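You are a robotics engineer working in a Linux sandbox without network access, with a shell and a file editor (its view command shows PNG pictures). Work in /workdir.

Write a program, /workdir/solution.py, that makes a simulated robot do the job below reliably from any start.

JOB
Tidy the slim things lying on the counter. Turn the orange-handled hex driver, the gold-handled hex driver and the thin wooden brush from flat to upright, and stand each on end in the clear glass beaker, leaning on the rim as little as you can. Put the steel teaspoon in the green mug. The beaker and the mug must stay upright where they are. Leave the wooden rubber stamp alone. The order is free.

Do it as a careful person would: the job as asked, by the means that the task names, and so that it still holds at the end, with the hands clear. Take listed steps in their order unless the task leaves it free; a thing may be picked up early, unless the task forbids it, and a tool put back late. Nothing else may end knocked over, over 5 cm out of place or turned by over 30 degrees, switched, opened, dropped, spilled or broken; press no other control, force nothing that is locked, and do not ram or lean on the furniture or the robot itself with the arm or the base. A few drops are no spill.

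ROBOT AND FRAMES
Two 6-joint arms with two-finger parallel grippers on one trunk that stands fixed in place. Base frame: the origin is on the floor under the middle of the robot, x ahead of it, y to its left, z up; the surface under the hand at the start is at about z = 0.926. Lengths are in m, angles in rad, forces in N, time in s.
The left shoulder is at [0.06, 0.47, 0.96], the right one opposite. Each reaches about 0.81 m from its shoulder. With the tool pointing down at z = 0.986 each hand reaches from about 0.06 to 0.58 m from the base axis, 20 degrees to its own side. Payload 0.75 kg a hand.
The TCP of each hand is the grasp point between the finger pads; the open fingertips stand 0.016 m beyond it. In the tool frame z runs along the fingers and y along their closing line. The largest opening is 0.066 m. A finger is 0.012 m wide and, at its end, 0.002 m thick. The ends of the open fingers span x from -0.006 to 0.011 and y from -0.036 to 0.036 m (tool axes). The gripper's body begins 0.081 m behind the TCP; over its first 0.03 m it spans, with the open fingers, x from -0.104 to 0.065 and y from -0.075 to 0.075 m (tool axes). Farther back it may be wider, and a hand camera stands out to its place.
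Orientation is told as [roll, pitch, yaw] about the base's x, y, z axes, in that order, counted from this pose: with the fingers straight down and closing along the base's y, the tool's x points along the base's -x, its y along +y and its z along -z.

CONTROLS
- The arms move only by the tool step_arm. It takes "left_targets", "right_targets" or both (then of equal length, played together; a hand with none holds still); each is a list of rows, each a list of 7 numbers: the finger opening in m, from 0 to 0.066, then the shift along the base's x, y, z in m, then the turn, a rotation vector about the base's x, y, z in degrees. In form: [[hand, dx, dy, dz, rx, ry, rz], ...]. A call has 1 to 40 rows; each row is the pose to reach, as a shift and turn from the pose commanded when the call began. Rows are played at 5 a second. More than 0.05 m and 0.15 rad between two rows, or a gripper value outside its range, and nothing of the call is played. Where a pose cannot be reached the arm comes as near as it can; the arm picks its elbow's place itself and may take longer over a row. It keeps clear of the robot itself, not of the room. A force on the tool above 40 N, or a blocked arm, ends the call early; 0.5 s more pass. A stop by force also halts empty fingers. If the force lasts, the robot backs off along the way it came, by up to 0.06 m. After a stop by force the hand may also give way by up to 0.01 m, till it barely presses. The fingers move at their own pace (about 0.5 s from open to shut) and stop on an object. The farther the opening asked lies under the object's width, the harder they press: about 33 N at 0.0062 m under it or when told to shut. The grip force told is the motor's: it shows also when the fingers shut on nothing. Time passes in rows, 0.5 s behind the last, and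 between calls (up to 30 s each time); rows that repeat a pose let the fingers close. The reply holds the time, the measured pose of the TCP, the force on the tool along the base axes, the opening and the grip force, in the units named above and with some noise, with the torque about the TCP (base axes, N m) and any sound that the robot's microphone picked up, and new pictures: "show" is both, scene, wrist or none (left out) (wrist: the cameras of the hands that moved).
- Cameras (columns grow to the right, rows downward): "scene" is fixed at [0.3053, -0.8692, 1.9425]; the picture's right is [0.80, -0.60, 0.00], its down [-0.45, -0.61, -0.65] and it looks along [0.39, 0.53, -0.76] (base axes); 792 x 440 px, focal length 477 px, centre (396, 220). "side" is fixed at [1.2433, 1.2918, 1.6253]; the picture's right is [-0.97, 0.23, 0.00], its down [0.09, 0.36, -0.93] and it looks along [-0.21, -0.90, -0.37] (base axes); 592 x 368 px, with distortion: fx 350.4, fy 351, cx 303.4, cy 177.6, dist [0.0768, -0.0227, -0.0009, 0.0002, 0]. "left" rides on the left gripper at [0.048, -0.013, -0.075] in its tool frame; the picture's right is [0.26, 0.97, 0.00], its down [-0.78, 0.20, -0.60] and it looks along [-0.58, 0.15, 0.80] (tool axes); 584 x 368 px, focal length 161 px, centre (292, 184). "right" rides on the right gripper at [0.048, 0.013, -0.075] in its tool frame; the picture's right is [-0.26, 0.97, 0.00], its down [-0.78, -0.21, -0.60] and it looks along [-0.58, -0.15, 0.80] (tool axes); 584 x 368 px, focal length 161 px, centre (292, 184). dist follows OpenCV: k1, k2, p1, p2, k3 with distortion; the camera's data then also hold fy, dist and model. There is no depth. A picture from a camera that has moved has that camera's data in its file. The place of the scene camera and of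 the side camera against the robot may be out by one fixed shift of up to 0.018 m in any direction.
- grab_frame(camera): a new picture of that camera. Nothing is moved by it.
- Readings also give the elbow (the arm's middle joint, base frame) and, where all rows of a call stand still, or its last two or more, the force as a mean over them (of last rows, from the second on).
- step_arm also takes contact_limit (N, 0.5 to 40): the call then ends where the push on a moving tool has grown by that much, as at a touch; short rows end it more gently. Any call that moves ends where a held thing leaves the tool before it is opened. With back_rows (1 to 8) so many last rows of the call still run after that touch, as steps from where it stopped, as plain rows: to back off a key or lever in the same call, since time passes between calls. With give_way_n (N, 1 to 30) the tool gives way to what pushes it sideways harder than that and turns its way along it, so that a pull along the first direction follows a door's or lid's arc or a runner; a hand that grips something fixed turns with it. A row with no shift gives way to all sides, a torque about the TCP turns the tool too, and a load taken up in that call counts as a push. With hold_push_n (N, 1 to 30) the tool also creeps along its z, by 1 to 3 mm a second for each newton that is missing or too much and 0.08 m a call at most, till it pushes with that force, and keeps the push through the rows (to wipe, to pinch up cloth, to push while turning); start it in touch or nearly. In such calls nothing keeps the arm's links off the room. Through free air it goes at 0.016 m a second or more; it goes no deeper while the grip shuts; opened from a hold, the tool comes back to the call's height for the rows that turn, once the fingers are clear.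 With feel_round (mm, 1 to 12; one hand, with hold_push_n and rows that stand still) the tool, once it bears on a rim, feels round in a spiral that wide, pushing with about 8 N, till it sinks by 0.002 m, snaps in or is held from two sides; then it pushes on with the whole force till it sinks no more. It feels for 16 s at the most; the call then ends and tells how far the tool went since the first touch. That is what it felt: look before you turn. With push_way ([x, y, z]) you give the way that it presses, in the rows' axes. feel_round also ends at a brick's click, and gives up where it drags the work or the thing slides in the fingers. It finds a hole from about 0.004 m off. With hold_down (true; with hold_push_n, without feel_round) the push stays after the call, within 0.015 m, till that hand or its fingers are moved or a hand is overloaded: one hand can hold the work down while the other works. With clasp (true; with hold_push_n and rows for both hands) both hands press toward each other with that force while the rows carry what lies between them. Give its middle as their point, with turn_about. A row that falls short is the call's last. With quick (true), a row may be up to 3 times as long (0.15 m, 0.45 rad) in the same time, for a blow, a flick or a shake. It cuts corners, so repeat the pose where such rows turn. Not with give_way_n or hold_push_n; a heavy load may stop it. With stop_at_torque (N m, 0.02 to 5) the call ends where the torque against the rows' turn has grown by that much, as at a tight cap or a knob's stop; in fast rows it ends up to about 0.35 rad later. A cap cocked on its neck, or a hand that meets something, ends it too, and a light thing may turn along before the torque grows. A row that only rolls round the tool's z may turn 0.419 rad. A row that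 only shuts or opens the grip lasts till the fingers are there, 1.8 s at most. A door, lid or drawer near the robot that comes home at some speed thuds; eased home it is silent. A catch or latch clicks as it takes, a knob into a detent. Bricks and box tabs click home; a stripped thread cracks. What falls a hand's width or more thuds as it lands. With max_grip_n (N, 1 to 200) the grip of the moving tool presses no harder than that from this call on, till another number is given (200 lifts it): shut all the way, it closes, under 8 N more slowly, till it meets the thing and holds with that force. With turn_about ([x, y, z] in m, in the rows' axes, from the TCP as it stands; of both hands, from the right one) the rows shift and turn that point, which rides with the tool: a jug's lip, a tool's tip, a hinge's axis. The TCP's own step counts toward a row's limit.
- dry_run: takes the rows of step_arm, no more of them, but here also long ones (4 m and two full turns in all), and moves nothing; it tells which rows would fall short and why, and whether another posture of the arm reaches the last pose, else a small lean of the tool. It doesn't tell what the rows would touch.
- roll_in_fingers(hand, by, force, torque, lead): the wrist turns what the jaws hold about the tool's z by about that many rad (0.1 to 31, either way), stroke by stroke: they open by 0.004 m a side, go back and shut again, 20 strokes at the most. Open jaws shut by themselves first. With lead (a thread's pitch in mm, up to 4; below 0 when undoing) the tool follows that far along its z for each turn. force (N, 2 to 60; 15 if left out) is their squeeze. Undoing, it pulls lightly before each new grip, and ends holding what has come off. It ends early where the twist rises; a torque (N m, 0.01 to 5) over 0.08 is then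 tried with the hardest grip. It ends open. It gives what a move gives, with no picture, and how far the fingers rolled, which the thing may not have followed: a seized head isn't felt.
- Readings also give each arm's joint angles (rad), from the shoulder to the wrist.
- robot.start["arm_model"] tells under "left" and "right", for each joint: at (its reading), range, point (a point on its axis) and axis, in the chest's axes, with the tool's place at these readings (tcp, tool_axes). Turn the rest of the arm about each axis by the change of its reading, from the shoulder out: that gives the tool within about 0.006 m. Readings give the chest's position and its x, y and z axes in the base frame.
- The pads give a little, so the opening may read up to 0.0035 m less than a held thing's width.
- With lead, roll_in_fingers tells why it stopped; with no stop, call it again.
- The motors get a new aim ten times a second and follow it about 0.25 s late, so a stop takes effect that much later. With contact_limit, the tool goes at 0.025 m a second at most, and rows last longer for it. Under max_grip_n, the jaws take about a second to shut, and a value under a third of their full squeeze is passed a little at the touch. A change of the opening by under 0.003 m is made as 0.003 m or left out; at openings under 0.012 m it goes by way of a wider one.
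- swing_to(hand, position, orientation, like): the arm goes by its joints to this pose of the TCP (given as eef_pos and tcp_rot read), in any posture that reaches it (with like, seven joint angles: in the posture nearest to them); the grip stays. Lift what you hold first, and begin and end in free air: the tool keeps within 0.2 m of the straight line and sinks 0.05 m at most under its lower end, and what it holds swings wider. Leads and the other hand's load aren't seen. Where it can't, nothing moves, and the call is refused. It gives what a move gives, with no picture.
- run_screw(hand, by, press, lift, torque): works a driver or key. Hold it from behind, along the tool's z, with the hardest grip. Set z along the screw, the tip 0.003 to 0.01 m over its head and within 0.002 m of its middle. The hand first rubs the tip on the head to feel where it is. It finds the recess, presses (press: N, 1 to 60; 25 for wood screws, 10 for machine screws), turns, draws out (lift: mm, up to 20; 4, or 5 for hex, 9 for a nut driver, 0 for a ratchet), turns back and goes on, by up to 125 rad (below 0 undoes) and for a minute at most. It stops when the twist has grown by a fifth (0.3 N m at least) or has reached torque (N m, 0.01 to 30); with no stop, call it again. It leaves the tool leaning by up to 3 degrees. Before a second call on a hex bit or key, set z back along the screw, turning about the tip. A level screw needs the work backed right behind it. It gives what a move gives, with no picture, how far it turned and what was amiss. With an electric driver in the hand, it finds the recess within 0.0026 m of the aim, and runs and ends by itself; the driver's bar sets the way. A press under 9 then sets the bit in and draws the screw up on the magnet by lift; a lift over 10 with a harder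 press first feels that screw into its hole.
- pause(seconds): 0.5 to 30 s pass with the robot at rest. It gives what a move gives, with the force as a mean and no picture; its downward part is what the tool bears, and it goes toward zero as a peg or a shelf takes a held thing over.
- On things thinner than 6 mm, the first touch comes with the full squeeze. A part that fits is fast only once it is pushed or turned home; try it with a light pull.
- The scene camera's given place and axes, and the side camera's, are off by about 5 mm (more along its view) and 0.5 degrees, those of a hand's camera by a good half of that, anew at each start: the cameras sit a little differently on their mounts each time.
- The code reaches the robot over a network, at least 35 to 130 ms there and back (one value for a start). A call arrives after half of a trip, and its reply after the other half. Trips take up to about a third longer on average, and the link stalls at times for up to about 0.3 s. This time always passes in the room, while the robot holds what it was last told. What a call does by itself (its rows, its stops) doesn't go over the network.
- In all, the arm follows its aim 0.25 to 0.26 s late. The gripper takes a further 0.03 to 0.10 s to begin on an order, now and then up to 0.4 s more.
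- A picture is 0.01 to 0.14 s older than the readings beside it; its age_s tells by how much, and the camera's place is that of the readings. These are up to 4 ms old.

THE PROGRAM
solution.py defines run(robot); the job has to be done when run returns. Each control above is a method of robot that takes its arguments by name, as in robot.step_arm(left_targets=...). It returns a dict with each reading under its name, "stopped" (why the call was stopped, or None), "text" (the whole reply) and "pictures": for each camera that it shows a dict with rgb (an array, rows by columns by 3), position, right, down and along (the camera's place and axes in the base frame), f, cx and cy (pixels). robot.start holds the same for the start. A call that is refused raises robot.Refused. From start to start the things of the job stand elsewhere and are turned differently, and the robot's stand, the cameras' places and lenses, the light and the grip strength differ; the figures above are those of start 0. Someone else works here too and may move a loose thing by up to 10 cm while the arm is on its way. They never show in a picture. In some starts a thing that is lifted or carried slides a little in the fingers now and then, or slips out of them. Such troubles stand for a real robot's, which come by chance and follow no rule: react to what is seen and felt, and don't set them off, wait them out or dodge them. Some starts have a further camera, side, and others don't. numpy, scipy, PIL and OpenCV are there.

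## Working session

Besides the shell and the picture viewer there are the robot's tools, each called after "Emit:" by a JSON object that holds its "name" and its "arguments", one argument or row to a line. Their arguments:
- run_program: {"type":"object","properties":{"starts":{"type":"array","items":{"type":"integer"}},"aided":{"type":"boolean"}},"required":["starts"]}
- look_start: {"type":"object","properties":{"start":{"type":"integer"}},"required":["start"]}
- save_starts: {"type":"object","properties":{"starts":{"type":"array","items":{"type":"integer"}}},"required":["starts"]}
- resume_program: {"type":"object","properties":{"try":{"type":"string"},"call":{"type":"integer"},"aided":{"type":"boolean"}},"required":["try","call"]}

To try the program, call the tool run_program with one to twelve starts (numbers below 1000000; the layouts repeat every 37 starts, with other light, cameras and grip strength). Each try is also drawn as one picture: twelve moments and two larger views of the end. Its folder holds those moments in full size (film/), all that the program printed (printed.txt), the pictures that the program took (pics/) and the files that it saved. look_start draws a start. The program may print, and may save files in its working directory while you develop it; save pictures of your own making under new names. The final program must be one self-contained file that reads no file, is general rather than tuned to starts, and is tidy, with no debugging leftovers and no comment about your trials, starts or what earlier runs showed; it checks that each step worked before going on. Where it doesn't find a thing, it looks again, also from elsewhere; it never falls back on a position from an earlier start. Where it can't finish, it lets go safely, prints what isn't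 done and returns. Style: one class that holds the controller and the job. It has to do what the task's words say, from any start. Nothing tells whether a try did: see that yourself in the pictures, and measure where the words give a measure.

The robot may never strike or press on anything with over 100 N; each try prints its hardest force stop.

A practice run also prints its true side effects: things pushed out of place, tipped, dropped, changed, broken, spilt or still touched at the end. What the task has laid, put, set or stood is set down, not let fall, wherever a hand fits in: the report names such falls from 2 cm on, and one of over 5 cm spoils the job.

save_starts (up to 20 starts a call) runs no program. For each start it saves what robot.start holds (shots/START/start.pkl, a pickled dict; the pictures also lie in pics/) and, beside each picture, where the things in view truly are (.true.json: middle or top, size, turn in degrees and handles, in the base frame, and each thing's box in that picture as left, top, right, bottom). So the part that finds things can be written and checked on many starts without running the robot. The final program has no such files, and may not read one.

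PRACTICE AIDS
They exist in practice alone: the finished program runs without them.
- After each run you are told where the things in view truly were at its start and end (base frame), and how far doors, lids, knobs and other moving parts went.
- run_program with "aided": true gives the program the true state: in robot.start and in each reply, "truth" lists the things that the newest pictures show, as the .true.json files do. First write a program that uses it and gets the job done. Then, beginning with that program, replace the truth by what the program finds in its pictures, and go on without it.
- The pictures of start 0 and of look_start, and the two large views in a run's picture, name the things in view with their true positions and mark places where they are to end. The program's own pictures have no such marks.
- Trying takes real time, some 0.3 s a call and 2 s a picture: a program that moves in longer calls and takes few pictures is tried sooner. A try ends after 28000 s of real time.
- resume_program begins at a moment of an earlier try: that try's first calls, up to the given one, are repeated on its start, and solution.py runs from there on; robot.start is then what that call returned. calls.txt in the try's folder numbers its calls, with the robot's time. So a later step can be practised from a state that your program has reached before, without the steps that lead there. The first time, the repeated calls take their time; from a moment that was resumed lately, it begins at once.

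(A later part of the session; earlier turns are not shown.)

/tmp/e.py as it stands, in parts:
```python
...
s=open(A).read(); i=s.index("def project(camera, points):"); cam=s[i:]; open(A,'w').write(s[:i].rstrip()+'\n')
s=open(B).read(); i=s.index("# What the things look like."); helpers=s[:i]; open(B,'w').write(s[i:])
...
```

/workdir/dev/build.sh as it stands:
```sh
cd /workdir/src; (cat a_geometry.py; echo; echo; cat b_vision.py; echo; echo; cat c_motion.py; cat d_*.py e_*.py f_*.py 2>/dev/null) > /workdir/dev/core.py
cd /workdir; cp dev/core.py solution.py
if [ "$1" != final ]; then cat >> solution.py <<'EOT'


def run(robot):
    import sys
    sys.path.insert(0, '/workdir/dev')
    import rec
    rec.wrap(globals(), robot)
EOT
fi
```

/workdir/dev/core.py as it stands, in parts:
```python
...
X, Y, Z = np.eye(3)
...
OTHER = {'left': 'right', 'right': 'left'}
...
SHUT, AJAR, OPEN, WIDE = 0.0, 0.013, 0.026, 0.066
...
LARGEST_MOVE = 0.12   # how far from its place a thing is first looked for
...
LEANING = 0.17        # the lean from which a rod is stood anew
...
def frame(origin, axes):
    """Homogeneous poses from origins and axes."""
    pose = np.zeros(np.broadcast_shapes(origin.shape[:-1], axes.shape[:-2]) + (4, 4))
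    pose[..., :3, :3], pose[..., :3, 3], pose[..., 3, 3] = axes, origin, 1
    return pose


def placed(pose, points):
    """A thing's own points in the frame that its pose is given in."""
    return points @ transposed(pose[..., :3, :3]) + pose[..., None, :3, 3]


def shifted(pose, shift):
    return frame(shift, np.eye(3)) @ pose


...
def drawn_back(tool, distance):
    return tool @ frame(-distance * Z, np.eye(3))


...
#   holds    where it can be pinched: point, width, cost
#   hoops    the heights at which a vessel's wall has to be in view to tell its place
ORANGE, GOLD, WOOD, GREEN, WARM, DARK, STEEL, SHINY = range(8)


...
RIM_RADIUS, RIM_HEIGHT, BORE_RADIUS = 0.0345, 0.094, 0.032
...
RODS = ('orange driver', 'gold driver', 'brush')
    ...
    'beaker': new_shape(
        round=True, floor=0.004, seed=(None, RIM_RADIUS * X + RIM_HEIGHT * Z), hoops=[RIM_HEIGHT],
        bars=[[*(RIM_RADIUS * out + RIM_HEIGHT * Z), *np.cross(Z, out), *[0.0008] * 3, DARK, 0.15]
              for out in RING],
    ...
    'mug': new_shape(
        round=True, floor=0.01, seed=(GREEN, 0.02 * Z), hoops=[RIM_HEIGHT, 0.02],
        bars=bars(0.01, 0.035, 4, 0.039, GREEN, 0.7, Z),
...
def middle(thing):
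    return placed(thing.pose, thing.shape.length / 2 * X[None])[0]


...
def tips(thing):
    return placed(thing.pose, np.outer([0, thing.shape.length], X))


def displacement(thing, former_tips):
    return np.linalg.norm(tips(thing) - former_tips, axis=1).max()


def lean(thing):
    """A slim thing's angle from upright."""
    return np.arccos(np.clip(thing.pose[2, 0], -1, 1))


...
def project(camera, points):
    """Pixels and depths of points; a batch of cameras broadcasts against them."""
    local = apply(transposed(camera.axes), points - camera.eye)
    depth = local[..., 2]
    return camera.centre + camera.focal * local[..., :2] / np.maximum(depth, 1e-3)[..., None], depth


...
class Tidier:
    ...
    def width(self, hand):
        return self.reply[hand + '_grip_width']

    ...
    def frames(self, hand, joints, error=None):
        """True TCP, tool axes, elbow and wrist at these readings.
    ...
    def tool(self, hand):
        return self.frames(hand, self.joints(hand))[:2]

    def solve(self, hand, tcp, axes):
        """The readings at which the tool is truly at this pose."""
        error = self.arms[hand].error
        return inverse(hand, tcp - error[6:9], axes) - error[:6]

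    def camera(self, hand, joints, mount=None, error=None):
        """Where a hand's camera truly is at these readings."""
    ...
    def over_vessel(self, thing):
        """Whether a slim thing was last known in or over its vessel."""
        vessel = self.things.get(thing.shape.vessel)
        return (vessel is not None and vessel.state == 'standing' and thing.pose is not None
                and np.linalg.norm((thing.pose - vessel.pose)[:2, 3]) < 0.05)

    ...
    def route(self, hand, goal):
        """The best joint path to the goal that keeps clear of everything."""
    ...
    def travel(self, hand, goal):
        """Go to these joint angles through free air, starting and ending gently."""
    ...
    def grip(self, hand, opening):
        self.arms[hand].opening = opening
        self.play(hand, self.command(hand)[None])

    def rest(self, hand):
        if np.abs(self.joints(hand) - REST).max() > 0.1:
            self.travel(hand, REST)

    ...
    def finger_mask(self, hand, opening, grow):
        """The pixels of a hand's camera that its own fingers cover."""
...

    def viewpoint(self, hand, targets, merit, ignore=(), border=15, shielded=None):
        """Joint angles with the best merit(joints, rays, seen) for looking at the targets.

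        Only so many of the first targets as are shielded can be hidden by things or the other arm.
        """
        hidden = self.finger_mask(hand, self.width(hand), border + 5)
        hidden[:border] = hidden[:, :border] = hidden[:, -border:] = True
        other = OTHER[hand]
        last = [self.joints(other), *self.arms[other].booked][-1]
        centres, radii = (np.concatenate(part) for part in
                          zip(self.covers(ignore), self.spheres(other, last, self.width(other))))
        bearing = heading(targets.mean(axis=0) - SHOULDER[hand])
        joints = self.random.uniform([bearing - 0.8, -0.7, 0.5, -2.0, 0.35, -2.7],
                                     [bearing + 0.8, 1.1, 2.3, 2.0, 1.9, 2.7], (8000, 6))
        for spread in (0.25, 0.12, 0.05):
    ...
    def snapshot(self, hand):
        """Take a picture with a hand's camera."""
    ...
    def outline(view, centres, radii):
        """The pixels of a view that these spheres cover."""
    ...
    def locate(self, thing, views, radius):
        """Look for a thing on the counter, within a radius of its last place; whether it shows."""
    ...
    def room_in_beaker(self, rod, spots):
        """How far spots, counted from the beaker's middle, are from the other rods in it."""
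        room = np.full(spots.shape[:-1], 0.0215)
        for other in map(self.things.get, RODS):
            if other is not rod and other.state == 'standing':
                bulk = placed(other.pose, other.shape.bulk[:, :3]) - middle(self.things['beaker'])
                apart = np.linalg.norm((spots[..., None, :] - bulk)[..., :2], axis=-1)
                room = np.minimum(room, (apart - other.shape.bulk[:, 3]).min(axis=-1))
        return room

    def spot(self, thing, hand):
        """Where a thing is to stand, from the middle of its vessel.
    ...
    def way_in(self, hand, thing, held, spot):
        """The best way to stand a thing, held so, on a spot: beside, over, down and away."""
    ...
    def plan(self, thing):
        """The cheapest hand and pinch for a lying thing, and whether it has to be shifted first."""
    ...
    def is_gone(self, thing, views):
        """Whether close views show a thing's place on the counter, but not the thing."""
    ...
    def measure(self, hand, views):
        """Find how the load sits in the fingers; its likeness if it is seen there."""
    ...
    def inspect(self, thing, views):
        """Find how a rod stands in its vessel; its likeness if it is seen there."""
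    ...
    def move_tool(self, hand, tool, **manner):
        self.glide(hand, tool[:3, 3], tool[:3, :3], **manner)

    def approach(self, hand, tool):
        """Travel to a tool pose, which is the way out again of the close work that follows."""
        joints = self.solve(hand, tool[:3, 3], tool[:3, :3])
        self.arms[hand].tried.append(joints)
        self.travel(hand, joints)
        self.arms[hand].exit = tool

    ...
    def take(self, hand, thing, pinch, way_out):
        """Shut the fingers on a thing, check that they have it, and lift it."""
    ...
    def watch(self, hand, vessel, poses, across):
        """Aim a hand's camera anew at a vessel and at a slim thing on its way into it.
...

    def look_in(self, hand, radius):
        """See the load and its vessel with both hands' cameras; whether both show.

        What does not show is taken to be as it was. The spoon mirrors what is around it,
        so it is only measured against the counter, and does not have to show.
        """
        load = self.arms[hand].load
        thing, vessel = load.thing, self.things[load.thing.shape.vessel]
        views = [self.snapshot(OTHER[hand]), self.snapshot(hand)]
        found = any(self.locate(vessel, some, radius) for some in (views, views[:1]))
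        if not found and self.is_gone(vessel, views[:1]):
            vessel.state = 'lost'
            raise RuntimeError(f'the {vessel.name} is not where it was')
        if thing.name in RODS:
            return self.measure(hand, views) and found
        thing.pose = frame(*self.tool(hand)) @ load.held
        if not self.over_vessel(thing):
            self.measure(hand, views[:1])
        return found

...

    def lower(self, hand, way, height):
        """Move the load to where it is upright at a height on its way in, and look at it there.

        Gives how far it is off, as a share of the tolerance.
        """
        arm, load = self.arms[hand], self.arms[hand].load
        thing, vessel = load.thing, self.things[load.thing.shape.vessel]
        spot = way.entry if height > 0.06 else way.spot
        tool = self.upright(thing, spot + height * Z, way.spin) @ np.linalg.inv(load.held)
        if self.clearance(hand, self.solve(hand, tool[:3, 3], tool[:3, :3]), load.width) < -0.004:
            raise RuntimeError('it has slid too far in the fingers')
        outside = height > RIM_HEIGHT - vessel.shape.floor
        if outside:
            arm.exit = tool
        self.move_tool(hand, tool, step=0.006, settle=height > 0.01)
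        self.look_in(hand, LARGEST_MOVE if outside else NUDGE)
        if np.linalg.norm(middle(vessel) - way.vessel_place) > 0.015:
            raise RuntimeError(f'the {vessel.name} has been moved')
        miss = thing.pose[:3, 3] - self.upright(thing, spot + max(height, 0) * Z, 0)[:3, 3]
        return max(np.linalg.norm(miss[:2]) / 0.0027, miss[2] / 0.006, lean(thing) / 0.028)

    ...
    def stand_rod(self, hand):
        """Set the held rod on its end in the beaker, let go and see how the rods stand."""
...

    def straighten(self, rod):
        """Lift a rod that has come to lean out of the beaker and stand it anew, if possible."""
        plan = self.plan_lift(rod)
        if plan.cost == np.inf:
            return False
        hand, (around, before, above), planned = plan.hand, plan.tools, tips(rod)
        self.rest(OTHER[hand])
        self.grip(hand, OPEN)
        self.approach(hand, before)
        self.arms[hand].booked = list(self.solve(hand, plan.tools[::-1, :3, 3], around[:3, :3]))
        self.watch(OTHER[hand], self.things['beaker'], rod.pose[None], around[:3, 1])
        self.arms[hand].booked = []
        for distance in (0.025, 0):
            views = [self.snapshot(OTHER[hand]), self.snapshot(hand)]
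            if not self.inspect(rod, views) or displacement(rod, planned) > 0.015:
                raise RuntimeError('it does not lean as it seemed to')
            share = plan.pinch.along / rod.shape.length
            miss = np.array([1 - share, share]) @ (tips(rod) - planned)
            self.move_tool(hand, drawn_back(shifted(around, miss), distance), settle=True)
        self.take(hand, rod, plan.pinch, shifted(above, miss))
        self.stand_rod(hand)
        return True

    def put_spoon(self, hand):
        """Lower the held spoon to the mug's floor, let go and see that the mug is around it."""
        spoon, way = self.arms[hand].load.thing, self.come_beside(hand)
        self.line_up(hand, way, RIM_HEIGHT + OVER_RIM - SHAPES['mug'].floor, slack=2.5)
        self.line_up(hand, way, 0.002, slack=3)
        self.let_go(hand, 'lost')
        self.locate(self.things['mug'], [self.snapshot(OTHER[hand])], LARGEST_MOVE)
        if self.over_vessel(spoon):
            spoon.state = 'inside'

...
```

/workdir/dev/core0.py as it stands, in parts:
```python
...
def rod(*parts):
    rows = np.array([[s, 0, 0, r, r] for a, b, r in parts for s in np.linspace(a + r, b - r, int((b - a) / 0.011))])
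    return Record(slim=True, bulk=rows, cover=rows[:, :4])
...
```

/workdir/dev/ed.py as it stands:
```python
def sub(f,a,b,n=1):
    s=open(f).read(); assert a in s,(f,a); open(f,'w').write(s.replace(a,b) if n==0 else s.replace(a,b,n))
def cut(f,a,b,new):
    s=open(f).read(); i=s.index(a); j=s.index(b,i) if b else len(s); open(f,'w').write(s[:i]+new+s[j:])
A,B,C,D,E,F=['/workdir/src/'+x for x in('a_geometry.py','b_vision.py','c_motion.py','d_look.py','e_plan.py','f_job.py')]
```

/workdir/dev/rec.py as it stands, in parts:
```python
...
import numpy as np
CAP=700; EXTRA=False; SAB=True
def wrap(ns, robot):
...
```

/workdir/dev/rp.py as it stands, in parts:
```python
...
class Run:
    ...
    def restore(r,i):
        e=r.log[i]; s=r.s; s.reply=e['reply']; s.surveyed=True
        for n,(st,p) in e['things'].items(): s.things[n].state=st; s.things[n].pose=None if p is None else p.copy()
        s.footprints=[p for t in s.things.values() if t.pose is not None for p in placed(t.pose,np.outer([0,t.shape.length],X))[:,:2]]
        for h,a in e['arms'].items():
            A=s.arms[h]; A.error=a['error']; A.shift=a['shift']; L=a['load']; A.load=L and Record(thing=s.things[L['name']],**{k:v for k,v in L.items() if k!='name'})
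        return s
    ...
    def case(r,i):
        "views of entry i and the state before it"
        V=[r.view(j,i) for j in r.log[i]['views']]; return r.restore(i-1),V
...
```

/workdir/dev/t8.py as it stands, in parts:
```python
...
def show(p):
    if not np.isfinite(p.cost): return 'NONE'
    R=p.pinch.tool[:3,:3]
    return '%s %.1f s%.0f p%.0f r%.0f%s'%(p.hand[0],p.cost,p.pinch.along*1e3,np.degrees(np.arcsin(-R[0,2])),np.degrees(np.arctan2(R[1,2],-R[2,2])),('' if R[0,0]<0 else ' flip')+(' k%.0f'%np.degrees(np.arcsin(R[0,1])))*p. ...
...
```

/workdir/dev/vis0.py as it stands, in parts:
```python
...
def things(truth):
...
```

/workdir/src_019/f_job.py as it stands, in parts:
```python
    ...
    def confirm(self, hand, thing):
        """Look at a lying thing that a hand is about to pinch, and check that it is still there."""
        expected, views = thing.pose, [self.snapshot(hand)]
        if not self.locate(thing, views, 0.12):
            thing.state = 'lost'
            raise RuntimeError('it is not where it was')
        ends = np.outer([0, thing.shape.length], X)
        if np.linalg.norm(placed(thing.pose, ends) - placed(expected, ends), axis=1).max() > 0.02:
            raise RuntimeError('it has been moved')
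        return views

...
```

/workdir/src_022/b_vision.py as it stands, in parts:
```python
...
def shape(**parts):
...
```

```bash
cd /workdir/dev; export OMP_NUM_THREADS=1; cat > t34.py <<'E'
"inspect all standing rods after each release"
from rp import *
n=f=0
for d in sorted(sum([glob.glob('/workdir/runs/%s*'%a) for a in sys.argv[1:]],[])):
    r=Run(d[14:]); done=set()
    for i,e in enumerate(r.log):
        if e['kind']!='inspect' or tuple(e['views']) in done or r.log[e['views'][0]]['where'][0]!='stand_rod': continue
        done.add(tuple(e['views'])); s,V=r.case(i)
        for name in RODS:
            t=s.things[name]
            if t.state!='standing': continue
            old=tips(t); l0=np.degrees(lean(t)); like=s.inspect(t,V); n+=1; f+=not like
            if like and (displacement(t,old)>0.012 or lean(t)>0.12): print(d[14:],i,name,'like %.2f lean %.1f -> %.1f moved %.0f'%(like,l0,np.degrees(lean(t)),displacement(t,old)*1e3),flush=True)
print(n,'inspected',f,'not seen')
E
(python t34.py 025 023 > o1.txt & python t34.py 024 026 020 > o2.txt; wait); cat o1.txt o2.txt
```

```text
025_start82 142 brush like 0.80 lean 1.3 -> 1.3 moved 17
025_start87 126 orange driver like 0.60 lean 0.9 -> 28.1 moved 56
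025_start87 186 orange driver like 0.74 lean 27.6 -> 23.1 moved 49
025_start87 186 gold driver like 0.75 lean 1.8 -> 2.3 moved 13
139 inspected 18 not seen
024_start76 162 brush like 0.78 lean 1.0 -> 8.3 moved 23
024_start77 153 gold driver like 0.59 lean 0.9 -> 0.3 moved 28
024_start78 88 orange driver like 0.57 lean 1.1 -> 2.4 moved 12
026_start100 110 gold driver like 0.88 lean 13.3 -> 29.0 moved 53
026_start101 176 orange driver like 0.58 lean 0.5 -> 5.5 moved 19
026_start102 54 orange driver like 0.81 lean 13.8 -> 24.9 moved 33
026_start103 58 orange driver like 0.69 lean 14.4 -> 31.9 moved 48
026_start104 151 brush like 0.76 lean 13.5 -> 5.4 moved 52
026_start105 135 orange driver like 0.70 lean 1.1 -> 24.1 moved 43
026_start105 135 gold driver like 0.81 lean 14.1 -> 18.1 moved 17
026_start106 175 brush like 0.84 lean 13.2 -> 12.4 moved 3
026_start107 104 gold driver like 0.87 lean 14.2 -> 1.4 moved 44
026_start108 54 orange driver like 0.70 lean 14.1 -> 31.8 moved 48
026_start109 133 orange driver like 0.58 lean 0.4 -> 13.9 moved 36
026_start109 133 gold driver like 0.69 lean 13.7 -> 22.8 moved 30
026_start110 92 gold driver like 0.67 lean 14.2 -> 13.2 moved 58
026_start111 54 orange driver like 0.87 lean 13.7 -> 20.9 moved 33
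224 inspected 24 not seen
```

```bash
cd /workdir; PYTHONPATH=dev python - <<'E'
from ed import *
sub(B,"""#   hoops    the heights at which a vessel's wall has to be in view to tell its place
""","""#   hoops    the heights at which a vessel's wall has to be in view to tell its place
#   sight    from how far a vessel's place can be told from one view
""")
sub(B,"""        round=True, floor=0.004, seed=(None, RIM_RADIUS * X + RIM_HEIGHT * Z), hoops=[RIM_HEIGHT],
""","""        round=True, floor=0.004, hoops=[RIM_HEIGHT], sight=0.52,
        seed=(None, RIM_RADIUS * X + RIM_HEIGHT * Z),
""")
sub(B,"round=True, floor=0.01, seed=(GREEN, 0.02 * Z), hoops=[RIM_HEIGHT, 0.02],","round=True, floor=0.01, hoops=[RIM_HEIGHT, 0.02], sight=0.7, seed=(GREEN, 0.02 * Z),")
sub(C,"""        hidden = self.finger_mask(hand, self.width(hand), border + 5)
""","""        arm, hidden = self.arms[hand], self.finger_mask(hand, self.width(hand), border + 5)
        if arm.load:
            bulk = arm.load.thing.shape.bulk
            hidden |= self.outline(Record(camera=arm.mount, rgb=hidden),
                                   placed(arm.load.held, bulk[:, :3]), bulk[:, 3] + 0.008)
""") if 'def viewpoint' in open(C).read() else sub(D,"""        hidden = self.finger_mask(hand, self.width(hand), border + 5)
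""","""        arm, hidden = self.arms[hand], self.finger_mask(hand, self.width(hand), border + 5)
        if arm.load:
            bulk = arm.load.thing.shape.bulk
            hidden |= self.outline(Record(camera=arm.mount, rgb=hidden),
                                   placed(arm.load.held, bulk[:, :3]), bulk[:, 3] + 0.008)
""")
cut(F,"    def look_in(self, hand, radius):","    def lower(",'''    def follow_vessel(self, vessel, views, radius):
        """Look for a vessel around its place, if the first view is near enough; whether it shows."""
        if np.linalg.norm(views[0].camera.eye - middle(vessel)) > vessel.shape.sight:
            return False
        if any(self.locate(vessel, views[:count], radius) for count in range(len(views), 0, -1)):
            return True
        if self.is_gone(vessel, views[:1]):
            vessel.state = 'lost'
            raise RuntimeError(f'the {vessel.name} is not where it was')
        return False

    def look_in(self, hand, radius):
        """See the load and its vessel with both hands' cameras; whether each of them shows.

        What does not show is taken to be as it was. The spoon mirrors what is around it,
        so it is only measured against the counter, and does not have to show.
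        """
        load = self.arms[hand].load
        thing, vessel = load.thing, self.things[load.thing.shape.vessel]
        views = [self.snapshot(OTHER[hand]), self.snapshot(hand)]
        found = self.follow_vessel(vessel, views, radius)
        if thing.name in RODS:
            return self.measure(hand, views) > 0, found
        thing.pose = frame(*self.tool(hand)) @ load.held
        if not self.over_vessel(thing):
            self.measure(hand, views[:1])
        return True, found

    def come_beside(self, hand):
        """Turn the load upright beside its vessel, in the other hand's view; give the way in.

        If the other hand does not see the vessel, the loaded hand goes and looks for itself.
        """
        arm, load, measured, found = self.arms[hand], self.arms[hand].load, False, False
        thing, vessel = load.thing, self.things[load.thing.shape.vessel]
        for _ in range(5):
            way = self.way_in(hand, thing, load.held, self.spot(thing, hand))
            if way.cost == np.inf:
                raise RuntimeError(f'no way into the {vessel.name}')
            joints = self.solve(hand, way.tools[:, :3, 3], way.tools[:, :3, :3])
            offset = np.linalg.norm(way.tools[0, :3, 3] - self.tool(hand)[0])
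            if offset > 0.032 or np.abs(joints[0] - self.joints(hand)).max() > 0.4:
                self.travel(hand, joints[0])
            elif measured and found:
                return way
            arm.booked = list(joints[[1, 3, 2]])
            self.watch(OTHER[hand], vessel, way.tools[:3] @ load.held, way.tools[2, :3, 1])
            arm.booked = []
            measured, shows = self.look_in(hand, LARGEST_MOVE)
            found = found or shows
            if not found:
                self.watch(hand, vessel, way.tools[:0], Z)
                found = self.follow_vessel(vessel, [self.snapshot(hand)], LARGEST_MOVE)
        raise RuntimeError(f'it does not show beside the {vessel.name}')

''')
cut(F,"        for other in map(self.things.get, RODS):\n            if other.state == 'standing' and (other is rod","    def straighten(",'''        if not self.inspect(rod, views):
            rod.state = 'lost'
        for other in map(self.things.get, RODS):
            if other is not rod and other.state == 'standing':
                former = other.pose
                if not self.inspect(other, views) and self.is_gone(other, views):
                    other.state = 'lost'
                elif lean(other) < LEANING:
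                    other.pose = former

''')
cut(F,"        hand, (around, before, above), planned = plan.hand","    def put_spoon(",'''        hand, tools, pinched = plan.hand, plan.tools, plan.pinch.along * X[None]
        self.rest(OTHER[hand])
        self.grip(hand, OPEN)
        self.approach(hand, tools[1])
        self.arms[hand].booked = list(self.solve(hand, tools[::-1, :3, 3], tools[0, :3, :3]))
        self.watch(OTHER[hand], self.things['beaker'], rod.pose[None], tools[0, :3, 1])
        self.arms[hand].booked = []
        for distance, tolerance in ((0.025, 0.015), (0, 0.008)):
            former, views = rod.pose, [self.snapshot(OTHER[hand]), self.snapshot(hand)]
            if not self.inspect(rod, views) or displacement(rod, tips(rod, former)) > tolerance:
                raise RuntimeError('it does not lean as it seemed to')
            tools = shifted(tools, placed(rod.pose, pinched) - placed(former, pinched))
            self.move_tool(hand, drawn_back(tools[0], distance), settle=True)
        self.take(hand, rod, plan.pinch, tools[2])
        self.stand_rod(hand)
        return True

''')
E
grep -n "displacement(\|tips(" src/*.py
```

```text
src/b_vision.py:134:def tips(thing):
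src/b_vision.py:138:def displacement(thing, former_tips):
src/b_vision.py:139:    return np.linalg.norm(tips(thing) - former_tips, axis=1).max()
src/f_job.py:24:        expected, views = tips(thing), [self.snapshot(hand)]
src/f_job.py:25:        if not self.locate(thing, views, radius) or displacement(thing, expected) > 0.02:
src/f_job.py:48:                    if any(displacement(thing, sighting) < 0.02 for sighting in sightings):
src/f_job.py:50:                    sightings.append(tips(thing))
src/f_job.py:352:            if not self.inspect(rod, views) or displacement(rod, tips(rod, former)) > tolerance:
src/f_job.py:391:                self.footprints.extend(tips(thing)[:, :2])
```

```bash
cd /workdir; PYTHONPATH=dev python - <<'E'
from ed import *
sub(B,"""def displacement(thing, former_tips):
    return np.linalg.norm(tips(thing) - former_tips, axis=1).max()
""","""def displacement(thing, former):
    \"\"\"How far a thing's ends are, at most, from where a former pose had them.\"\"\"
    ends = np.outer([0, thing.shape.length], X)
    return np.linalg.norm(placed(thing.pose, ends) - placed(former, ends), axis=1).max()
""")
sub(F,"expected, views = tips(thing), [self.snapshot(hand)]","expected, views = thing.pose, [self.snapshot(hand)]")
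sub(F,"sightings.append(tips(thing))","sightings.append(thing.pose)")
sub(F,"displacement(rod, tips(rod, former))","displacement(rod, former)")
sub(F,'"""Look for a vessel around its place, if the first view is near enough; whether it shows."""','"""Look for a vessel around its place, unless the first view is far; whether it shows."""')
sub('dev/rec.py',"SAB=True","SAB=False")
E
sh dev/build.sh; awk 'length>100{print FILENAME": "FNR}' src/*.py; cd dev; export OMP_NUM_THREADS=1; python - <<'E'
from rp import *
for run,i in (('026_start105',46),('026_start105',159),('026_start105',215),('026_start100',40)):
    r=Run(run)
    while r.log[i]['kind']!='measure': i+=1
    s=r.restore(i); h=[h for h,a in s.arms.items() if a.load][0]; th=s.arms[h].load.thing; ves=s.things[th.shape.vessel]
    def tr(hand,goal):
        cam=s.camera(hand,goal); path=s.route(hand,goal); T=frame(*s.frames(hand,goal)[:2])@s.arms[hand].load.held
        print(run,th.name,'from',s.joints(hand).round(2),'to',goal.round(2),'eye-rim',(cam.eye-middle(ves)-RIM_HEIGHT*Z).round(3),'pix',project(cam,middle(ves)+RIM_HEIGHT*Z)[0].round(),'load',T[:3,3].round(2),T[:3,0].round(2))
    s.travel=tr; s.watch(h,ves,np.zeros((0,4,4)),Z)
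E
```

```text
026_start105 orange driver from [-0.34  0.64  1.06  1.71  1.4  -1.67] to [ 0.37  0.37  1.04 -1.1   1.2   2.78] eye-rim [-0.074  0.048  0.207] pix [103.  92.] load [ 0.71 -0.32  1.19] [-0.54 -0.84 -0.  ]
026_start105 brush from [ 0.54  0.46  1.26 -1.64  1.2   1.78] to [-0.29  0.6   0.79  0.79  1.14  1.47] eye-rim [-0.049 -0.121  0.177] pix [197. 117.] load [ 0.7  -0.42  1.19] [ 0.01 -0.79 -0.61]
026_start105 spoon from [-0.5   0.19  1.56  1.28  1.64 -1.72] to [ 0.28  0.12  1.35 -0.67  1.24  2.39] eye-rim [0.007 0.042 0.172] pix [159. 117.] load [ 0.62 -0.38  1.1 ] [-0.58 -0.73  0.37]
026_start100 orange driver from [ 0.84  0.24  1.24 -0.44  1.06 -2.45] to [ 0.83  0.39  0.89 -0.34  1.08 -1.67] eye-rim [0.005 0.003 0.2  ] pix [468. 116.] load [0.52 0.   1.06] [-0.06 -0.65  0.76]
```

Emit:
{"name": "run_program", "arguments": {
  "starts": [142,179,93,94,95,97,98,99,112,113,114,115]
}}

```text
start 142: the program ran to its end; ended at 605 s after 339 calls; force stops 0; side effects: none; picture: runs/027_start142/film.png
truly, at the start (base frame, m): hex driver middle [0.583, -0.294, 0.934], turned -89.0 degrees; lab beaker middle [0.686, -0.397, 0.973], turned 81.0 degrees; phone stand middle [1.969, -0.661, 0.936], turned 91.0 degrees; hex driver middle [0.698, -0.201, 0.934], turned 54.0 degrees; lacquer brush middle [0.526, -0.57, 0.931], turned 7.0 degrees; teaspoon middle [0.485, -0.677, 0.933], turned 59.0 degrees; mug middle [0.536, -0.406, 0.973], turned 44.0 degrees
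truly, at the end (base frame, m): hex driver middle [0.695, -0.384, 1.012], turned -60.0 degrees; lab beaker middle [0.685, -0.398, 0.973], turned 81.0 degrees; phone stand middle [1.969, -0.661, 0.936], turned 91.0 degrees; hex driver middle [0.701, -0.41, 1.011], turned -24.0 degrees; lacquer brush middle [0.668, -0.4, 1.01], turned 9.0 degrees; teaspoon middle [0.532, -0.397, 0.997], turned -109.0 degrees; mug middle [0.536, -0.406, 0.973], turned 44.0 degrees
137 gold driver: it is not where it was
292 spoon: it has slipped out of the fingers
leans [('ora', 'stand', 0.2), ('gol', 'stand', 0.4), ('bru', 'stand', 0.7), ('spo', 'insid', 0.6)]

start 179: the program ran to its end; ended at 556 s after 312 calls; force stops 0; side effects: none; picture: runs/027_start179/film.png
truly, at the start (base frame, m): hex driver middle [0.583, -0.294, 0.934], turned -89.0 degrees; lab beaker middle [0.686, -0.397, 0.973], turned 81.0 degrees; phone stand middle [1.969, -0.661, 0.936], turned 91.0 degrees; hex driver middle [0.698, -0.201, 0.934], turned 54.0 degrees; lacquer brush middle [0.526, -0.57, 0.931], turned 7.0 degrees; teaspoon middle [0.485, -0.677, 0.933], turned 59.0 degrees; mug middle [0.536, -0.406, 0.973], turned 44.0 degrees
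truly, at the end (base frame, m): hex driver middle [0.697, -0.408, 1.012], turned -61.0 degrees; lab beaker middle [0.686, -0.397, 0.973], turned 81.0 degrees; phone stand middle [1.969, -0.661, 0.936], turned 91.0 degrees; hex driver middle [0.691, -0.38, 1.012], turned -83.0 degrees; lacquer brush middle [0.67, -0.401, 1.01], turned 76.0 degrees; teaspoon middle [0.528, -0.395, 0.998], turned -93.0 degrees; mug middle [0.536, -0.406, 0.973], turned 44.0 degrees
truly, parts that move: counter cabinet first top drawer slides from 0 (shut) to 380 (open) mm: 0 at the start, 0 to 0 on the way, 0 at the end
leans [('ora', 'stand', 0.2), ('gol', 'stand', 0.2), ('bru', 'stand', 0.6), ('spo', 'insid', 1.3)]

start 93: the program ran to its end; ended at 444 s after 262 calls; force stops 0; side effects: none; picture: runs/027_start93/film.png
truly, at the start (base frame, m): hex driver middle [0.596, 0.145, 0.934], turned -43.0 degrees; lab beaker middle [0.538, 0.006, 0.973], turned -25.0 degrees; phone stand middle [1.827, -0.486, 0.936], turned -85.0 degrees; hex driver middle [0.559, 0.345, 0.934], turned -71.0 degrees; lacquer brush middle [0.52, -0.2, 0.931], turned 0.0 degrees; teaspoon middle [0.542, -0.341, 0.933], turned 132.0 degrees; mug middle [0.605, -0.122, 0.973], turned 23.0 degrees
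truly, at the end (base frame, m): hex driver middle [0.555, 0.0, 1.012], turned -142.0 degrees; lab beaker middle [0.538, 0.006, 0.973], turned -25.0 degrees; phone stand middle [1.827, -0.486, 0.936], turned -85.0 degrees; hex driver middle [0.538, 0.02, 1.012], turned -162.0 degrees; lacquer brush middle [0.529, -0.008, 1.01], turned -68.0 degrees; teaspoon middle [0.595, -0.105, 0.999], turned -99.0 degrees; mug middle [0.605, -0.122, 0.973], turned 23.0 degrees
truly, parts that move: counter cabinet first top drawer slides from 0 (shut) to 380 (open) mm: 0 at the start, 0 to 0 on the way, 0 at the end
leans [('ora', 'stand', 0.5), ('gol', 'stand', 0.8), ('bru', 'stand', 0.9), ('spo', 'insid', 0.6)]

start 94: the program ran to its end; ended at 499 s after 286 calls; force stops 0; side effects: none; picture: runs/027_start94/film.png
truly, at the start (base frame, m): hex driver middle [0.556, 0.293, 0.934], turned 85.0 degrees; lab beaker middle [0.467, 0.014, 0.973], turned -5.0 degrees; phone stand middle [1.816, -0.427, 0.936], turned -80.0 degrees; hex driver middle [0.494, 0.12, 0.934], turned 87.0 degrees; lacquer brush middle [0.643, -0.126, 0.931], turned 95.0 degrees; teaspoon middle [0.564, -0.362, 0.933], turned -42.0 degrees; mug middle [0.45, -0.105, 0.973], turned -150.0 degrees
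truly, at the end (base frame, m): hex driver middle [0.486, 0.01, 1.012], turned -154.0 degrees; lab beaker middle [0.467, 0.014, 0.973], turned -5.0 degrees; phone stand middle [1.816, -0.427, 0.936], turned -80.0 degrees; hex driver middle [0.467, 0.025, 1.012], turned -164.0 degrees; lacquer brush middle [0.462, -0.001, 1.01], turned 31.0 degrees; teaspoon middle [0.475, -0.075, 0.998], turned -108.0 degrees; mug middle [0.451, -0.105, 0.973], turned -150.0 degrees
248 spoon: it has slipped out of the fingers
leans [('ora', 'stand', 0.6), ('gol', 'stand', 0.8), ('bru', 'stand', 0.8), ('spo', 'insid', 1.0)]

start 95: the program ran to its end; ended at 486 s after 276 calls; force stops 0; side effects: none; picture: runs/027_start95/film.png
truly, at the start (base frame, m): hex driver middle [0.569, 0.074, 0.934], turned -67.0 degrees; lab beaker middle [0.601, -0.046, 0.973], turned 124.0 degrees; phone stand middle [1.811, -0.373, 0.936], turned -69.0 degrees; hex driver middle [0.551, 0.239, 0.934], turned -172.0 degrees; lacquer brush middle [0.469, -0.273, 0.931], turned 0.0 degrees; teaspoon middle [0.501, -0.331, 0.933], turned -165.0 degrees; mug middle [0.451, -0.162, 0.973], turned 39.0 degrees
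truly, at the end (base frame, m): hex driver middle [0.617, -0.052, 1.012], turned -39.0 degrees; lab beaker middle [0.601, -0.046, 0.973], turned 124.0 degrees; phone stand middle [1.811, -0.373, 0.936], turned -69.0 degrees; hex driver middle [0.6, -0.029, 1.012], turned -123.0 degrees; lacquer brush middle [0.588, -0.055, 1.01], turned 6.0 degrees; teaspoon middle [0.436, -0.15, 0.998], turned -79.0 degrees; mug middle [0.451, -0.162, 0.973], turned 39.0 degrees
leans [('ora', 'stand', 0.5), ('gol', 'stand', 1.2), ('bru', 'stand', 0.2), ('spo', 'insid', 0.6)]

start 97: the program ran to its end; ended at 479 s after 274 calls; force stops 0; side effects: none; picture: runs/027_start97/film.png
truly, at the start (base frame, m): hex driver middle [0.466, 0.105, 0.934], turned 99.0 degrees; lab beaker middle [0.502, -0.041, 0.973], turned 81.0 degrees; phone stand middle [1.946, -0.517, 0.936], turned -28.0 degrees; hex driver middle [0.505, 0.202, 0.934], turned 99.0 degrees; lacquer brush middle [0.488, -0.337, 0.931], turned 89.0 degrees; teaspoon middle [0.57, -0.37, 0.933], turned -124.0 degrees; mug middle [0.619, -0.187, 0.973], turned -77.0 degrees
truly, at the end (base frame, m): hex driver middle [0.517, -0.046, 1.012], turned -113.0 degrees; lab beaker middle [0.502, -0.041, 0.973], turned 81.0 degrees; phone stand middle [1.946, -0.517, 0.936], turned -28.0 degrees; hex driver middle [0.506, -0.027, 1.012], turned -157.0 degrees; lacquer brush middle [0.488, -0.049, 1.01], turned -162.0 degrees; teaspoon middle [0.627, -0.15, 0.997], turned -116.0 degrees; mug middle [0.619, -0.187, 0.973], turned -77.0 degrees
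55 orange driver: it is not where it was
leans [('ora', 'stand', 0.2), ('gol', 'stand', 0.6), ('bru', 'stand', 1.9), ('spo', 'insid', 0.8)]

start 98: the program ran to its end; ended at 415 s after 223 calls; force stops 0; side effects: none; picture: runs/027_start98/film.png
truly, at the start (base frame, m): hex driver middle [0.591, 0.238, 0.934], turned 104.0 degrees; lab beaker middle [0.462, 0.139, 0.973], turned -151.0 degrees; phone stand middle [1.954, -0.27, 0.936], turned 111.0 degrees; hex driver middle [0.455, 0.472, 0.934], turned 154.0 degrees; lacquer brush middle [0.45, -0.089, 0.931], turned -178.0 degrees; teaspoon middle [0.442, -0.256, 0.933], turned 42.0 degrees; mug middle [0.46, 0.004, 0.973], turned -42.0 degrees
truly, at the end (base frame, m): hex driver middle [0.477, 0.141, 1.012], turned -106.0 degrees; lab beaker middle [0.462, 0.139, 0.973], turned -151.0 degrees; phone stand middle [1.954, -0.27, 0.936], turned 111.0 degrees; hex driver middle [0.453, 0.152, 1.012], turned -106.0 degrees; lacquer brush middle [0.454, 0.124, 1.01], turned -51.0 degrees; teaspoon middle [0.471, 0.021, 0.998], turned -163.0 degrees; mug middle [0.46, 0.004, 0.973], turned -42.0 degrees
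truly, parts that move: counter cabinet first top drawer slides from 0 (shut) to 380 (open) mm: 0 at the start, 0 to 0 on the way, 0 at the end
leans [('ora', 'stand', 0.3), ('gol', 'stand', 0.9), ('bru', 'stand', 0.9), ('spo', 'insid', 0.4)]

start 99: the program ran to its end; ended at 544 s after 313 calls; force stops 0; side effects: none; picture: runs/027_start99/film.png
truly, at the start (base frame, m): hex driver middle [0.441, 0.146, 0.934], turned 86.0 degrees; lab beaker middle [0.613, 0.108, 0.973], turned 51.0 degrees; phone stand middle [1.891, -0.311, 0.936], turned 101.0 degrees; hex driver middle [0.473, 0.303, 0.934], turned -7.0 degrees; lacquer brush middle [0.572, -0.12, 0.931], turned -81.0 degrees; teaspoon middle [0.433, -0.299, 0.933], turned -22.0 degrees; mug middle [0.476, -0.062, 0.973], turned -84.0 degrees
truly, at the end (base frame, m): hex driver middle [0.614, 0.093, 1.012], turned -106.0 degrees; lab beaker middle [0.613, 0.108, 0.973], turned 51.0 degrees; phone stand middle [1.891, -0.311, 0.936], turned 101.0 degrees; hex driver middle [0.625, 0.115, 1.012], turned -141.0 degrees; lacquer brush middle [0.599, 0.114, 1.01], turned -171.0 degrees; teaspoon middle [0.477, -0.02, 0.998], turned -98.0 degrees; mug middle [0.476, -0.062, 0.973], turned -84.0 degrees
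truly, parts that move: counter cabinet first top drawer slides from 0 (shut) to 380 (open) mm: 0 at the start, 0 to 0 on the way, 0 at the end
191 brush: it is not where it was
227 brush: it has slipped out of the fingers
leans [('ora', 'stand', 0.5), ('gol', 'stand', 1.7), ('bru', 'stand', 0.7), ('spo', 'insid', 0.8)]

start 112: the program ran to its end; ended at 396 s after 215 calls; force stops 0; side effects: none; picture: runs/027_start112/film.png
truly, at the start (base frame, m): hex driver middle [0.455, 0.2, 0.934], turned 84.0 degrees; lab beaker middle [0.511, 0.083, 0.973], turned 15.0 degrees; phone stand middle [1.913, -0.278, 0.936], turned -170.0 degrees; hex driver middle [0.499, 0.301, 0.934], turned 49.0 degrees; lacquer brush middle [0.473, -0.177, 0.931], turned -167.0 degrees; teaspoon middle [0.532, -0.298, 0.933], turned -93.0 degrees; mug middle [0.487, -0.058, 0.973], turned -8.0 degrees
truly, at the end (base frame, m): hex driver middle [0.534, 0.081, 1.012], turned -148.0 degrees; lab beaker middle [0.511, 0.082, 0.973], turned 15.0 degrees; phone stand middle [1.913, -0.278, 0.936], turned -170.0 degrees; hex driver middle [0.509, 0.097, 1.012], turned -149.0 degrees; lacquer brush middle [0.506, 0.068, 1.01], turned -114.0 degrees; teaspoon middle [0.491, -0.053, 0.997], turned 174.0 degrees; mug middle [0.487, -0.058, 0.973], turned -8.0 degrees
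truly, parts that move: counter cabinet first top drawer slides from 0 (shut) to 380 (open) mm: 0 at the start, 0 to 0 on the way, 0 at the end
leans [('ora', 'stand', 0.9), ('gol', 'stand', 0.2), ('bru', 'stand', 0.4), ('spo', 'insid', 0.8)]

start 113: the program ran to its end; ended at 513 s after 289 calls; force stops 0; side effects: none; picture: runs/027_start113/film.png
truly, at the start (base frame, m): hex driver middle [0.459, 0.055, 0.934], turned -150.0 degrees; lab beaker middle [0.587, 0.052, 0.973], turned -21.0 degrees; phone stand middle [1.91, -0.377, 0.936], turned 91.0 degrees; hex driver middle [0.533, 0.299, 0.934], turned 146.0 degrees; lacquer brush middle [0.486, -0.238, 0.931], turned -27.0 degrees; teaspoon middle [0.552, -0.321, 0.933], turned 178.0 degrees; mug middle [0.584, -0.103, 0.973], turned -78.0 degrees
truly, at the end (base frame, m): hex driver middle [0.609, 0.048, 1.012], turned -151.0 degrees; lab beaker middle [0.587, 0.052, 0.973], turned -21.0 degrees; phone stand middle [1.91, -0.377, 0.936], turned 91.0 degrees; hex driver middle [0.588, 0.068, 1.012], turned -105.0 degrees; lacquer brush middle [0.577, 0.038, 1.01], turned 138.0 degrees; teaspoon middle [0.603, -0.083, 0.998], turned 179.0 degrees; mug middle [0.584, -0.103, 0.973], turned -78.0 degrees
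166 brush: it is not where it was
leans [('ora', 'stand', 1.1), ('gol', 'stand', 0.9), ('bru', 'stand', 1.5), ('spo', 'insid', 0.5)]

start 114: the program ran to its end; ended at 417 s after 235 calls; force stops 0; side effects: none; picture: runs/027_start114/film.png
truly, at the start (base frame, m): hex driver middle [0.468, 0.131, 0.934], turned 40.0 degrees; lab beaker middle [0.602, 0.019, 0.973], turned -152.0 degrees; phone stand middle [1.868, -0.408, 0.936], turned 82.0 degrees; hex driver middle [0.545, 0.375, 0.934], turned 3.0 degrees; lacquer brush middle [0.492, -0.12, 0.931], turned 177.0 degrees; teaspoon middle [0.498, -0.233, 0.933], turned 117.0 degrees; mug middle [0.478, -0.023, 0.973], turned -106.0 degrees
truly, at the end (base frame, m): hex driver middle [0.617, 0.013, 1.012], turned -149.0 degrees; lab beaker middle [0.602, 0.019, 0.973], turned -152.0 degrees; phone stand middle [1.868, -0.408, 0.936], turned 82.0 degrees; hex driver middle [0.602, 0.035, 1.012], turned -146.0 degrees; lacquer brush middle [0.589, 0.009, 1.01], turned -48.0 degrees; teaspoon middle [0.506, -0.006, 0.998], turned -169.0 degrees; mug middle [0.478, -0.023, 0.973], turned -106.0 degrees
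leans [('ora', 'stand', 0.3), ('gol', 'stand', 0.3), ('bru', 'stand', 1.8), ('spo', 'insid', 0.5)]

start 115: the program ran to its end; ended at 467 s after 275 calls; force stops 0; side effects: none; picture: runs/027_start115/film.png
truly, at the start (base frame, m): hex driver middle [0.487, 0.103, 0.934], turned -99.0 degrees; lab beaker middle [0.444, 0.019, 0.973], turned 90.0 degrees; phone stand middle [1.795, -0.438, 0.936], turned 40.0 degrees; hex driver middle [0.435, 0.206, 0.934], turned 129.0 degrees; lacquer brush middle [0.496, -0.194, 0.931], turned 11.0 degrees; teaspoon middle [0.486, -0.336, 0.933], turned -139.0 degrees; mug middle [0.568, -0.1, 0.973], turned -13.0 degrees
truly, at the end (base frame, m): hex driver middle [0.459, 0.021, 1.012], turned 161.0 degrees; lab beaker middle [0.444, 0.019, 0.973], turned 90.0 degrees; phone stand middle [1.795, -0.438, 0.936], turned 40.0 degrees; hex driver middle [0.44, 0.037, 1.012], turned -108.0 degrees; lacquer brush middle [0.44, 0.003, 1.009], turned -50.0 degrees; teaspoon middle [0.577, -0.093, 1.0], turned -170.0 degrees; mug middle [0.568, -0.1, 0.973], turned -13.0 degrees
truly, parts that move: counter cabinet first top drawer slides from 0 (shut) to 380 (open) mm: 0 at the start, 0 to 0 on the way, 0 at the end
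231 spoon: no way into the mug
leans [('ora', 'stand', 0.4), ('gol', 'stand', 1.6), ('bru', 'stand', 0.3), ('spo', 'insid', 0.6)]
```

```bash
cd /workdir; ls; ls runs | tail -15; cp -r src src_027; wc -l src/*.py; cat dev/build.sh
```

```text
dev
pics
runs
shots
solution.py
src
src_018
src_019
src_020
src_022
src_023
src_024
src_025
src_old
start0
026_start109
026_start110
026_start111
027_start112
027_start113
027_start114
027_start115
027_start142
027_start179
027_start93
027_start94
027_start95
027_start97
027_start98
027_start99
   206 src/a_geometry.py
   418 src/b_vision.py
   376 src/c_motion.py
   244 src/d_look.py
   239 src/e_plan.py
   454 src/f_job.py
  1937 total
cd /workdir/src; (cat a_geometry.py; echo; echo; cat b_vision.py; echo; echo; cat c_motion.py; cat d_*.py e_*.py f_*.py 2>/dev/null) > /workdir/dev/core.py
cd /workdir; cp dev/core.py solution.py
if [ "$1" != final ]; then cat >> solution.py <<'EOT'


def run(robot):
    import sys
    sys.path.insert(0, '/workdir/dev')
    import rec
    rec.wrap(globals(), robot)
EOT
fi
```

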